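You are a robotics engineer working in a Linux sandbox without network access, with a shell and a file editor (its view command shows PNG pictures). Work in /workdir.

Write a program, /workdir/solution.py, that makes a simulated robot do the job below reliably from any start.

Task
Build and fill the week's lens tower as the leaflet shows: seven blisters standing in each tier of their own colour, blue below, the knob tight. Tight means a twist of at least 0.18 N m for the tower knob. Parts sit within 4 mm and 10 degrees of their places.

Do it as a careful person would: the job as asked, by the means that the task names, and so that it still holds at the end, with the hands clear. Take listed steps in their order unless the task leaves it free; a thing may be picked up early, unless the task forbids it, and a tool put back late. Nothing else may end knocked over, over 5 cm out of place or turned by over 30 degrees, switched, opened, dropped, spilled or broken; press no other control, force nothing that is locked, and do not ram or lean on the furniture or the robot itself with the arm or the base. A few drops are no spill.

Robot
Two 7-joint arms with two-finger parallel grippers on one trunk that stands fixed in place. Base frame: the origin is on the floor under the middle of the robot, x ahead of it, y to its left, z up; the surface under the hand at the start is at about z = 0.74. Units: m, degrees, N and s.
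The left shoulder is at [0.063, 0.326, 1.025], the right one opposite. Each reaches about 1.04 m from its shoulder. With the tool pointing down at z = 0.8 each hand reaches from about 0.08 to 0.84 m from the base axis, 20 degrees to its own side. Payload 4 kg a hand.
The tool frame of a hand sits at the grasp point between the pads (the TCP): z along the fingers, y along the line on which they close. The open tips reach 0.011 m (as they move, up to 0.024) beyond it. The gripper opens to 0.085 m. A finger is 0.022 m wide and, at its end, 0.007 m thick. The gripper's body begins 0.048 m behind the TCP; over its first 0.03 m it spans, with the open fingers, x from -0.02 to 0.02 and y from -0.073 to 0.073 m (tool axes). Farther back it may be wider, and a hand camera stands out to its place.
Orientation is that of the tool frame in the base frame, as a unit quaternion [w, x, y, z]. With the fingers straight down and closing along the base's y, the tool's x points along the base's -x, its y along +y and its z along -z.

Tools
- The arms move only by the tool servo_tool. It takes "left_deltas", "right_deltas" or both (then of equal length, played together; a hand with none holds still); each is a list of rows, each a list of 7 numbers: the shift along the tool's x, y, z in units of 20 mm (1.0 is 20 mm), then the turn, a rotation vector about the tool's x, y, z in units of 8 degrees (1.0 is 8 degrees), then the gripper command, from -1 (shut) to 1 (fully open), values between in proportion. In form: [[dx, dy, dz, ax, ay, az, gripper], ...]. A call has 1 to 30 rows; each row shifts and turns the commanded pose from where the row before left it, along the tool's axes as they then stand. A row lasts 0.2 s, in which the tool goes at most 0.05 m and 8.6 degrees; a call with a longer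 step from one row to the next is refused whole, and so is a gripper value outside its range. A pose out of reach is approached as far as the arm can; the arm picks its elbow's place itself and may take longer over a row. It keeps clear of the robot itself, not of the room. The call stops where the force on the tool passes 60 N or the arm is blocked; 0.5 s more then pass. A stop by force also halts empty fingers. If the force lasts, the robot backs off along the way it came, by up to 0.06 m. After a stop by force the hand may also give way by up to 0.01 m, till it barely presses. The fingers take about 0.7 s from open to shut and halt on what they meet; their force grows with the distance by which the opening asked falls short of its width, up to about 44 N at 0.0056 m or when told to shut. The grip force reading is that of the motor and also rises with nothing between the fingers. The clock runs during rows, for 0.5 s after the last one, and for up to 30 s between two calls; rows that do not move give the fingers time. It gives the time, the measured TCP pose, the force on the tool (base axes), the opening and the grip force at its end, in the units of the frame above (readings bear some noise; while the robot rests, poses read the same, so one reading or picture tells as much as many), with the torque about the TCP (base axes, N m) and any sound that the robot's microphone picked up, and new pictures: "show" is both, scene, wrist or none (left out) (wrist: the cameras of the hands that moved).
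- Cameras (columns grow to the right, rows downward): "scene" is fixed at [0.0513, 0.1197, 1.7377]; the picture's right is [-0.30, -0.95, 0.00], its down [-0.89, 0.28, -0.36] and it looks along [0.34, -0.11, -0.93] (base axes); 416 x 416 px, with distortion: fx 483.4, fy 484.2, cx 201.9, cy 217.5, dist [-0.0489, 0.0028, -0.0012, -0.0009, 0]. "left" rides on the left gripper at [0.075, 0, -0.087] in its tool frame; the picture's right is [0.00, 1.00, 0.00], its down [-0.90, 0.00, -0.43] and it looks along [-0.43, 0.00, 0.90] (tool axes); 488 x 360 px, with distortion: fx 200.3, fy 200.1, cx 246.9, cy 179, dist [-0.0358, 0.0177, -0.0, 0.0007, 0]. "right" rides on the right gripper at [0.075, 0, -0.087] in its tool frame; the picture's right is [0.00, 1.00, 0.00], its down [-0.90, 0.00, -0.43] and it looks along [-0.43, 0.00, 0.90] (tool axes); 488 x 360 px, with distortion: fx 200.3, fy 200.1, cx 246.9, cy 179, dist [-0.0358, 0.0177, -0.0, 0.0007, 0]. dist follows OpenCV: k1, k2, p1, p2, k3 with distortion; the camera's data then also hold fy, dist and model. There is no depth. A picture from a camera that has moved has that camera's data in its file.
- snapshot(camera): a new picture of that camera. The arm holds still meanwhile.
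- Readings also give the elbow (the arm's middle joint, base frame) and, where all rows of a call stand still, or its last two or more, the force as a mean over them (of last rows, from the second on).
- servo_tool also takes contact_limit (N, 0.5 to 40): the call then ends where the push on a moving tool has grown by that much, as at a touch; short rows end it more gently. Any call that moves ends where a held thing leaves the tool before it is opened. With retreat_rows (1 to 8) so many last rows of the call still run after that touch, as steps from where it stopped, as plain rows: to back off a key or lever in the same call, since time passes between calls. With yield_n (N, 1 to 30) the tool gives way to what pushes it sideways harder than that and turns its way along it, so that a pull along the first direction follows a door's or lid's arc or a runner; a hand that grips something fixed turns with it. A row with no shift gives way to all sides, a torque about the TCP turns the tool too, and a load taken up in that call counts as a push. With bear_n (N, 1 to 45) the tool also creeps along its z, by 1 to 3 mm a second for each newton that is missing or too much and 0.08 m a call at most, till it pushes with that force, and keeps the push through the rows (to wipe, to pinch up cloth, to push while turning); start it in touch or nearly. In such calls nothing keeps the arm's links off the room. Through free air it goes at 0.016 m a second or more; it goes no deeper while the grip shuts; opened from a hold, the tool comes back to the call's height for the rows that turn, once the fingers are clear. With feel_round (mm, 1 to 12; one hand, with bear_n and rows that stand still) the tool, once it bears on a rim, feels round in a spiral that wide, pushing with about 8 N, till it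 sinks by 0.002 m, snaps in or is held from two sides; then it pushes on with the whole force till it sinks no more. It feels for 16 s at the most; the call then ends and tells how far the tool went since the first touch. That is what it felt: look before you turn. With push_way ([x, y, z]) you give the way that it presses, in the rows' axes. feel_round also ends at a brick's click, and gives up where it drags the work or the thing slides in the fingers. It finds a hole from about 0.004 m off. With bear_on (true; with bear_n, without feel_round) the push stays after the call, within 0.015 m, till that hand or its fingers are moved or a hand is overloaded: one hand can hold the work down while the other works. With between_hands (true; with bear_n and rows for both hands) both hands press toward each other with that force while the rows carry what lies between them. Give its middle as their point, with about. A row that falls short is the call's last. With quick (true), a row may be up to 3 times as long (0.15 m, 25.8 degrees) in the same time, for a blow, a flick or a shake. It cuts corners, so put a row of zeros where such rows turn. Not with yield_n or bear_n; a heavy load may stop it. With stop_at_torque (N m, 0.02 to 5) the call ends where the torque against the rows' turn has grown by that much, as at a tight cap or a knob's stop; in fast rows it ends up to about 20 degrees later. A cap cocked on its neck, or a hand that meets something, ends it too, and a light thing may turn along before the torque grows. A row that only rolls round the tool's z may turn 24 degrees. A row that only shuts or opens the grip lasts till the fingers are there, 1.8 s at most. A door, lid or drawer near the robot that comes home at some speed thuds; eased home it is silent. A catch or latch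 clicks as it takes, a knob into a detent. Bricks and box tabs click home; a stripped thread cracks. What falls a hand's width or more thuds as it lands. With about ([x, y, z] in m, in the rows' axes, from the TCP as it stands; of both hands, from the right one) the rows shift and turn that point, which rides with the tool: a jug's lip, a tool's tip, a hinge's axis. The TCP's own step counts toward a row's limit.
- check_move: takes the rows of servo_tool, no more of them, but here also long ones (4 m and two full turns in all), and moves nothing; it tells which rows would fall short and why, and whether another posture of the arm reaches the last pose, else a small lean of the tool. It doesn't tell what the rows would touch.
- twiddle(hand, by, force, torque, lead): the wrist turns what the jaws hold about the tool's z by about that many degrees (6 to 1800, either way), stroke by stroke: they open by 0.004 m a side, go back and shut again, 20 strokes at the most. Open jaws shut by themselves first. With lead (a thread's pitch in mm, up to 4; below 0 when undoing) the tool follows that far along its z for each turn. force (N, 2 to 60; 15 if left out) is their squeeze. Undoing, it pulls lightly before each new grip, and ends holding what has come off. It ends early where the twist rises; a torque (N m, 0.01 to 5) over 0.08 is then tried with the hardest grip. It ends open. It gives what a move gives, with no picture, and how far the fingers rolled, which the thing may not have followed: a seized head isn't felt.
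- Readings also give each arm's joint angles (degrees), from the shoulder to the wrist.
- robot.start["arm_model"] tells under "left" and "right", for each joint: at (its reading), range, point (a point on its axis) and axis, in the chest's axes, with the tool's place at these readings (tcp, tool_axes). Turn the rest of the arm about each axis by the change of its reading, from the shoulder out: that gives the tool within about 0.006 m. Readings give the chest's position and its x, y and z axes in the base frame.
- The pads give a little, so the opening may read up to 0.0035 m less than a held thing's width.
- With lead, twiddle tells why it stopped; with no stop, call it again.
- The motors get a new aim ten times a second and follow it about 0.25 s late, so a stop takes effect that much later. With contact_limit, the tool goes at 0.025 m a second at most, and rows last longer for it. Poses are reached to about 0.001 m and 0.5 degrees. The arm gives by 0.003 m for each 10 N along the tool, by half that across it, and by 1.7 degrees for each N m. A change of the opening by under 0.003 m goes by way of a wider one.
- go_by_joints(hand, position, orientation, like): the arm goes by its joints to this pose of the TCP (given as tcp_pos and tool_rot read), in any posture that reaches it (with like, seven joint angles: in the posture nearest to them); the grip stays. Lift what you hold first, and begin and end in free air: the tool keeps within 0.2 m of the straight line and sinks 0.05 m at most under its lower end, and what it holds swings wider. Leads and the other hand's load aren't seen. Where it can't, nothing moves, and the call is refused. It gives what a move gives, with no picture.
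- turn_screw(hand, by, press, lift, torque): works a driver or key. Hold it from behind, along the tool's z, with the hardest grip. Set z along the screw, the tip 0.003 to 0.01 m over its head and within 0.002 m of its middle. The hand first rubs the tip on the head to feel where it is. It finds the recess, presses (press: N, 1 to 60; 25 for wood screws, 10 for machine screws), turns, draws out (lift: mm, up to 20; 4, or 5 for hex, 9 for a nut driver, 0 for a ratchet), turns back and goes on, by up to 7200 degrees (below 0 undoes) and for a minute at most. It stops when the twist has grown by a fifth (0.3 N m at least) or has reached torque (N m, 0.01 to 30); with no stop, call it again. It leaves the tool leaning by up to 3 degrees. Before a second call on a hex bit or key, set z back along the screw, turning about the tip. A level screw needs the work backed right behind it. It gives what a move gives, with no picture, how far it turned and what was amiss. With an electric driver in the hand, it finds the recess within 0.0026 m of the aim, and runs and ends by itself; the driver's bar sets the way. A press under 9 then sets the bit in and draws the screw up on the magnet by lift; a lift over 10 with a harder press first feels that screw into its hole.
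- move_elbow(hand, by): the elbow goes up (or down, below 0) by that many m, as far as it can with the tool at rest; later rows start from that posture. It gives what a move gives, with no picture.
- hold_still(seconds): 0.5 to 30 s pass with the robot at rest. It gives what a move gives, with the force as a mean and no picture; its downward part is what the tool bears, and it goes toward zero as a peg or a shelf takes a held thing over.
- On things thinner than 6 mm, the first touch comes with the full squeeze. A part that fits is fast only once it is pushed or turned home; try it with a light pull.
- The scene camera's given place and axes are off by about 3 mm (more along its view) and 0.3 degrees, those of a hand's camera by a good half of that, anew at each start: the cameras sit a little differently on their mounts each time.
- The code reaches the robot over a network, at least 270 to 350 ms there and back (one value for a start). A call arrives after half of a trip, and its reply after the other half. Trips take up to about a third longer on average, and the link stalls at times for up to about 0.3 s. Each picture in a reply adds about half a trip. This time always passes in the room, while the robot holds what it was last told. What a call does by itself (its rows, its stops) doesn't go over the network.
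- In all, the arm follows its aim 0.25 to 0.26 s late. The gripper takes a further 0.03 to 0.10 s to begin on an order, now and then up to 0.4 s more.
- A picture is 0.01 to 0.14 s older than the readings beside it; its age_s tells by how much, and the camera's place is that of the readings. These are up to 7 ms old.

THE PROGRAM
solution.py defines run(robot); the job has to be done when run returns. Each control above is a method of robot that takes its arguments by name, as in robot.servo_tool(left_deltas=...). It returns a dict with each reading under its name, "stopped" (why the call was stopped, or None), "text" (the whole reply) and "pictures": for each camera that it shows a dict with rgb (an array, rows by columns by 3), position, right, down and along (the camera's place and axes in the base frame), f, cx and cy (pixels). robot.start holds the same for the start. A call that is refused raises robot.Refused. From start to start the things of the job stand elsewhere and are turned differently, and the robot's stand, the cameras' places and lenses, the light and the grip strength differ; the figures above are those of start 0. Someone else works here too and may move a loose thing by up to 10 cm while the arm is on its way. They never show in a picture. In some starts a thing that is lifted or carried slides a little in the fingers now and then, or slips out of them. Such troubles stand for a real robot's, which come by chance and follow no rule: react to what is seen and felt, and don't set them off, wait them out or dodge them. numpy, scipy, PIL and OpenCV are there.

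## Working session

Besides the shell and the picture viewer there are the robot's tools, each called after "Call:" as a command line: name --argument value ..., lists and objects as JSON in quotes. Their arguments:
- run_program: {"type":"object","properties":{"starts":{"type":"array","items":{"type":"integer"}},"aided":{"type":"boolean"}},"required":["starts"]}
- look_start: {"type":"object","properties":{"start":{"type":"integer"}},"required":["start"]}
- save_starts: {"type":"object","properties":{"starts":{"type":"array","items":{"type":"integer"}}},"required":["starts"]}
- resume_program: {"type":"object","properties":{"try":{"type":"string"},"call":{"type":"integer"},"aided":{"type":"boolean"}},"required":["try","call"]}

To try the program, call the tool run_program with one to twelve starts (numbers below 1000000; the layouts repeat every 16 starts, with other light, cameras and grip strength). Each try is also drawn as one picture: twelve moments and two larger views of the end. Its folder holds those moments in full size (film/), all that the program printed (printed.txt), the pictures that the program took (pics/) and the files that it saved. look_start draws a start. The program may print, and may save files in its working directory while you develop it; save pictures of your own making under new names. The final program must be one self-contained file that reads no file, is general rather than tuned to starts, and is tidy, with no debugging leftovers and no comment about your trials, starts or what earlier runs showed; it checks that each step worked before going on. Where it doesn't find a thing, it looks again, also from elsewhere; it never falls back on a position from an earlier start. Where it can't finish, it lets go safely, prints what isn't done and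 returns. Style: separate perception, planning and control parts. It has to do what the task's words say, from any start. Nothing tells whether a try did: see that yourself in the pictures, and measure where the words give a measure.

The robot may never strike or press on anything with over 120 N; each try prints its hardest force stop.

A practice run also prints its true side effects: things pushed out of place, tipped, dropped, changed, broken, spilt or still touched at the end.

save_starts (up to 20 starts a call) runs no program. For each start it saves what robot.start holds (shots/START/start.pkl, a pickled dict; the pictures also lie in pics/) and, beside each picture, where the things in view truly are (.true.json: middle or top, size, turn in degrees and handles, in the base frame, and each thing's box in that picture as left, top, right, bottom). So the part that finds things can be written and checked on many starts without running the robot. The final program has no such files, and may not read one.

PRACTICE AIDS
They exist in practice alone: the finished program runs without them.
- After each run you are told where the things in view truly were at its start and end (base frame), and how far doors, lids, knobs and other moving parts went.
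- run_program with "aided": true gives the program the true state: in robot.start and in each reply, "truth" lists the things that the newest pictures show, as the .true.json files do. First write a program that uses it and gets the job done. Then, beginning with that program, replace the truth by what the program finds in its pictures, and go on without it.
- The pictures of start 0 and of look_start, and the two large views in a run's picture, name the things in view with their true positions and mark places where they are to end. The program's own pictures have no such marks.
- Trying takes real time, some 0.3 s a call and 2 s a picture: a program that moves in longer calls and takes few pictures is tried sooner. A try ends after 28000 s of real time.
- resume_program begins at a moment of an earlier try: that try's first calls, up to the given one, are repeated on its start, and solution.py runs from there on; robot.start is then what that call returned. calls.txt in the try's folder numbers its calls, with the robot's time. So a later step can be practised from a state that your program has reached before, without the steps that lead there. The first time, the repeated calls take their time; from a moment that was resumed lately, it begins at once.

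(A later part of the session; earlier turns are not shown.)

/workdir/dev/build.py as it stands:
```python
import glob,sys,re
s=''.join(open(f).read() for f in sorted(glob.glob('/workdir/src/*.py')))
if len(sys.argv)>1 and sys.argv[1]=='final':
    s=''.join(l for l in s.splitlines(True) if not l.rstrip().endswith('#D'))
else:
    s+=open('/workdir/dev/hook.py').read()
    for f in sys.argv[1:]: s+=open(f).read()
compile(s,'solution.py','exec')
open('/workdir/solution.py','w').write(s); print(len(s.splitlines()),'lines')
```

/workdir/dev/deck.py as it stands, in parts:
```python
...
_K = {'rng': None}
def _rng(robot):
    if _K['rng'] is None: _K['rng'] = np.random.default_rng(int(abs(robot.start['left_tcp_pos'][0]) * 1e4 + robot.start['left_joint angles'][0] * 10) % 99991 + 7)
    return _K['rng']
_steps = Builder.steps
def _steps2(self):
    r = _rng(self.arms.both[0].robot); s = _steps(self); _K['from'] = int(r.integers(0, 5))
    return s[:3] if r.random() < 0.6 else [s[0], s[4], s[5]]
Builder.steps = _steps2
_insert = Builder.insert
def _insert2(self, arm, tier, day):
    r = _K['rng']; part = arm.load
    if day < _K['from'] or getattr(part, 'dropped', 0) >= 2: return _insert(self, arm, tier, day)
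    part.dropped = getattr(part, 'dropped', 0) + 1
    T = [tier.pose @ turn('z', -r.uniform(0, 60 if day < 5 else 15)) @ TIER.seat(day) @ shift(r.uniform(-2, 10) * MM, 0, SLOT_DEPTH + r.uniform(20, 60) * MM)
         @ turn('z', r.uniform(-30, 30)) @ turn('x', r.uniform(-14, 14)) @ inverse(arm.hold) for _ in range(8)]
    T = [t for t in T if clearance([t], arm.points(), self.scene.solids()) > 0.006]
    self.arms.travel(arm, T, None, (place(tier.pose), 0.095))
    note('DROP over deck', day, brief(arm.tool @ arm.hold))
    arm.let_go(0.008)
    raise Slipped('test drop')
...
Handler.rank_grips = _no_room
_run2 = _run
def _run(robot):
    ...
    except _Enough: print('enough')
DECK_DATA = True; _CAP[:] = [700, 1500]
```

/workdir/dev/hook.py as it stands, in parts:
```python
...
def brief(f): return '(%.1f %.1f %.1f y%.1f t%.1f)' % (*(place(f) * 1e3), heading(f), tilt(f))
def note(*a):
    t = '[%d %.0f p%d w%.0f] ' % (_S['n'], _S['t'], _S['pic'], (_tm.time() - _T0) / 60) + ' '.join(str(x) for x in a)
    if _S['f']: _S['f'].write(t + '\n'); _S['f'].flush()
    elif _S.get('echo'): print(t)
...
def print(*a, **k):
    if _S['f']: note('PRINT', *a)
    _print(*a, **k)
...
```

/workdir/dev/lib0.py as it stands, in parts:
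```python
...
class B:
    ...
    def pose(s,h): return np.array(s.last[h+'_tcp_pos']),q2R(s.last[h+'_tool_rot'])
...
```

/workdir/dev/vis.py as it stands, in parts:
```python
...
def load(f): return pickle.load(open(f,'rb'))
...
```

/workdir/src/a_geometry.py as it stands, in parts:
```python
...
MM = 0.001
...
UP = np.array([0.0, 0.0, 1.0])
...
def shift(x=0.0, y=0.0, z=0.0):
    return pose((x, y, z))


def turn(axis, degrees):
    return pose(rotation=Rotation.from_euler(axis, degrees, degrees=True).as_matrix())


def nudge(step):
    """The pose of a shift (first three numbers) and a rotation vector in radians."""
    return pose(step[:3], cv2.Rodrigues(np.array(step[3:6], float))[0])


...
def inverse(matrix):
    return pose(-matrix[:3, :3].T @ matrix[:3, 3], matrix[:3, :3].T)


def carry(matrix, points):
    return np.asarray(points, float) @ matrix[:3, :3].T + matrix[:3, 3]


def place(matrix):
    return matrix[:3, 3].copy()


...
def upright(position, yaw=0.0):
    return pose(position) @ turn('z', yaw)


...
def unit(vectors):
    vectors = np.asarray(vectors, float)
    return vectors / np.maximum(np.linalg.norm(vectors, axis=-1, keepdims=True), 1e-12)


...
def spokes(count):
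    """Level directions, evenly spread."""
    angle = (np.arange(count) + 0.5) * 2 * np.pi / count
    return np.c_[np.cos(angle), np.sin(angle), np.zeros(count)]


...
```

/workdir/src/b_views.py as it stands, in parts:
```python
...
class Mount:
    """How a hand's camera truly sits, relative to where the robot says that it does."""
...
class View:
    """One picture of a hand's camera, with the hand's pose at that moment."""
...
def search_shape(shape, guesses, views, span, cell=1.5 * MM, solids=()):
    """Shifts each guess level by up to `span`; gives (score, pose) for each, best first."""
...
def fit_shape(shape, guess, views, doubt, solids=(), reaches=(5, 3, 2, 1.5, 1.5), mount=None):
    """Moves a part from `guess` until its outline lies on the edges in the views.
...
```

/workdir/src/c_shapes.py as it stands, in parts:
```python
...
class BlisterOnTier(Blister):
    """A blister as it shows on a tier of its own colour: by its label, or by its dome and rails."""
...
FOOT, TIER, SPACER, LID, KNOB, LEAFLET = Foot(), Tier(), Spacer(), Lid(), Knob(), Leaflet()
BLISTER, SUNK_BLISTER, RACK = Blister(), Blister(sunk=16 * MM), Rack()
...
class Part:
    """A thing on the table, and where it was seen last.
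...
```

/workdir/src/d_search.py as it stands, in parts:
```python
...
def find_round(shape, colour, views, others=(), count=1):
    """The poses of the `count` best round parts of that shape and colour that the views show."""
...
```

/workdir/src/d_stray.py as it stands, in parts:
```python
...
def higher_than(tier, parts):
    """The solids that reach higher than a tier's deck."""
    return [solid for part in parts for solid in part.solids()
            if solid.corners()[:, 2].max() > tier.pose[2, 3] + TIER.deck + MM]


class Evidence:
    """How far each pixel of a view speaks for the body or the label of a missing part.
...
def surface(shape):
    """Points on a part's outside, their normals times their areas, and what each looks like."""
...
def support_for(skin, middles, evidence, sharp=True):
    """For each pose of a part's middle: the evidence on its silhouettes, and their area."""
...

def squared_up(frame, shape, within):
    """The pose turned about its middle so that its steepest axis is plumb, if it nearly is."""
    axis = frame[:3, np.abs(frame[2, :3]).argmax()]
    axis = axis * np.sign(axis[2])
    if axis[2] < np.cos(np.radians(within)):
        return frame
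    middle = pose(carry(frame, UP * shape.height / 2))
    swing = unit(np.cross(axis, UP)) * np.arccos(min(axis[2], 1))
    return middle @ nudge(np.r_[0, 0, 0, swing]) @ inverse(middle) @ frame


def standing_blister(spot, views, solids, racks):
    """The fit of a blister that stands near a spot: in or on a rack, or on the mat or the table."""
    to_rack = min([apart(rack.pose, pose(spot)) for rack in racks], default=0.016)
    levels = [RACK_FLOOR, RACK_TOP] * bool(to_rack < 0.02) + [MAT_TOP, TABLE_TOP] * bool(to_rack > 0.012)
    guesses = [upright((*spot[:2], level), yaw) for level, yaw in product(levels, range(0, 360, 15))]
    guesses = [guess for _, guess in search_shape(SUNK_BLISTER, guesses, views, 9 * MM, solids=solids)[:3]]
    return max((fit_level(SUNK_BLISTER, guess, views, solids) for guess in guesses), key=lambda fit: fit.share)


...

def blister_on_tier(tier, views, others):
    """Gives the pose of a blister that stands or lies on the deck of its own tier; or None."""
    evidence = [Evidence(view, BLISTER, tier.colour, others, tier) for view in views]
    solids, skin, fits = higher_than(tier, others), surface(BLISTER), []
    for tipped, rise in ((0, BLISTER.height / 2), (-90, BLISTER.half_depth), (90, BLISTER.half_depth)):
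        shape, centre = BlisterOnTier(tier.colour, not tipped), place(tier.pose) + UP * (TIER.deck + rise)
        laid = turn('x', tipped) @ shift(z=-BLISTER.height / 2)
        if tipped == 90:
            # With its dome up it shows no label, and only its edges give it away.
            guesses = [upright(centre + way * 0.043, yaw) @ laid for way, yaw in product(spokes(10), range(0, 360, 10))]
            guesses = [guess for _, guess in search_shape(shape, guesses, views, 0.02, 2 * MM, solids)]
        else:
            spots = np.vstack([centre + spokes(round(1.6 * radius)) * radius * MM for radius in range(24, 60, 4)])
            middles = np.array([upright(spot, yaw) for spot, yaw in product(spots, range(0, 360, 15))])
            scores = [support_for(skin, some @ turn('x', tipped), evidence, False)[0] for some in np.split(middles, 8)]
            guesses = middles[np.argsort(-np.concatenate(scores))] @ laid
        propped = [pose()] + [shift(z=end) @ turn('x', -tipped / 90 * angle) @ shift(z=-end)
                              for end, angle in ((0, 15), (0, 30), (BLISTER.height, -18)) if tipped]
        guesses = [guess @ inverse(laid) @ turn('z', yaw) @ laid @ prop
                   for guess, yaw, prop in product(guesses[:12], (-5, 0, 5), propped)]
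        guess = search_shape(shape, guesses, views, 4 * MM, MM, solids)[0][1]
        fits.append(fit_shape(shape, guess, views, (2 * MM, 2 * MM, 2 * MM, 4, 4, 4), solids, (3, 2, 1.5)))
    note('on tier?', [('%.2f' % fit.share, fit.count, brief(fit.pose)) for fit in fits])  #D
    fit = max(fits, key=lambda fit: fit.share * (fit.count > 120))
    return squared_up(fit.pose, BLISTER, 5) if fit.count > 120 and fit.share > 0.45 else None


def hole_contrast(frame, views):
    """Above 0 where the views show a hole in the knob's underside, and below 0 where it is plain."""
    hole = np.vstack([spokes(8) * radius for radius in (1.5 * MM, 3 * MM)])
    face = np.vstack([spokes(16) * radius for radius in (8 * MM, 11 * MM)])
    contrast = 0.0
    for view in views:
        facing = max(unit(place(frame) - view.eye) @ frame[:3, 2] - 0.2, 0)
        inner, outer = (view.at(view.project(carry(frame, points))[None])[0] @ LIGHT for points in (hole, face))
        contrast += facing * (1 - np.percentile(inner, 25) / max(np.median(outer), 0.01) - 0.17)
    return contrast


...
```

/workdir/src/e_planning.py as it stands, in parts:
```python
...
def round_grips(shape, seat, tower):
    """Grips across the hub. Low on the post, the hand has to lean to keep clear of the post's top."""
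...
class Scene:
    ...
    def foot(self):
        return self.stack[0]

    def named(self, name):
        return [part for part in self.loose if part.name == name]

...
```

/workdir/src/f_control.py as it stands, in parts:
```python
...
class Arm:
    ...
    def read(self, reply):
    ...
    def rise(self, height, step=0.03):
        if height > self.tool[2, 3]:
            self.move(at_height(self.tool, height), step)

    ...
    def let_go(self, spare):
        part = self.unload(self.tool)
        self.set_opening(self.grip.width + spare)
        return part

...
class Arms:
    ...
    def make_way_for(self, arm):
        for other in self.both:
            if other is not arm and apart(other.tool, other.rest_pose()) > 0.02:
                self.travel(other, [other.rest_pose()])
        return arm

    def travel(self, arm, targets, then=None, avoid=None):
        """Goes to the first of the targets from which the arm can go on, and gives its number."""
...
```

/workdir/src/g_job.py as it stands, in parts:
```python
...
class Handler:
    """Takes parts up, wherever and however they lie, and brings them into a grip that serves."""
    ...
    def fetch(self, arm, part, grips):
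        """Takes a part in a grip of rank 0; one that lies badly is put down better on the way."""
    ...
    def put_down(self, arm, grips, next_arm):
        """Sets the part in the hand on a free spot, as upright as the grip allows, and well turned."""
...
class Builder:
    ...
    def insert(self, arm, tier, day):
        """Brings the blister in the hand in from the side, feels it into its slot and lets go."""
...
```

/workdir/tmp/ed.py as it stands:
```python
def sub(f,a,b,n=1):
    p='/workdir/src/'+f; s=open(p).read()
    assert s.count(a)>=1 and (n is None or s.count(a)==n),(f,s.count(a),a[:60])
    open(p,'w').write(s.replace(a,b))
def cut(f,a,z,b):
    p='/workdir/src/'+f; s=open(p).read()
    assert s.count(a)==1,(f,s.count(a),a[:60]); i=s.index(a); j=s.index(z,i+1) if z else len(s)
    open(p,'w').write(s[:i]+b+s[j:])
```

View /workdir/tmp/a.png

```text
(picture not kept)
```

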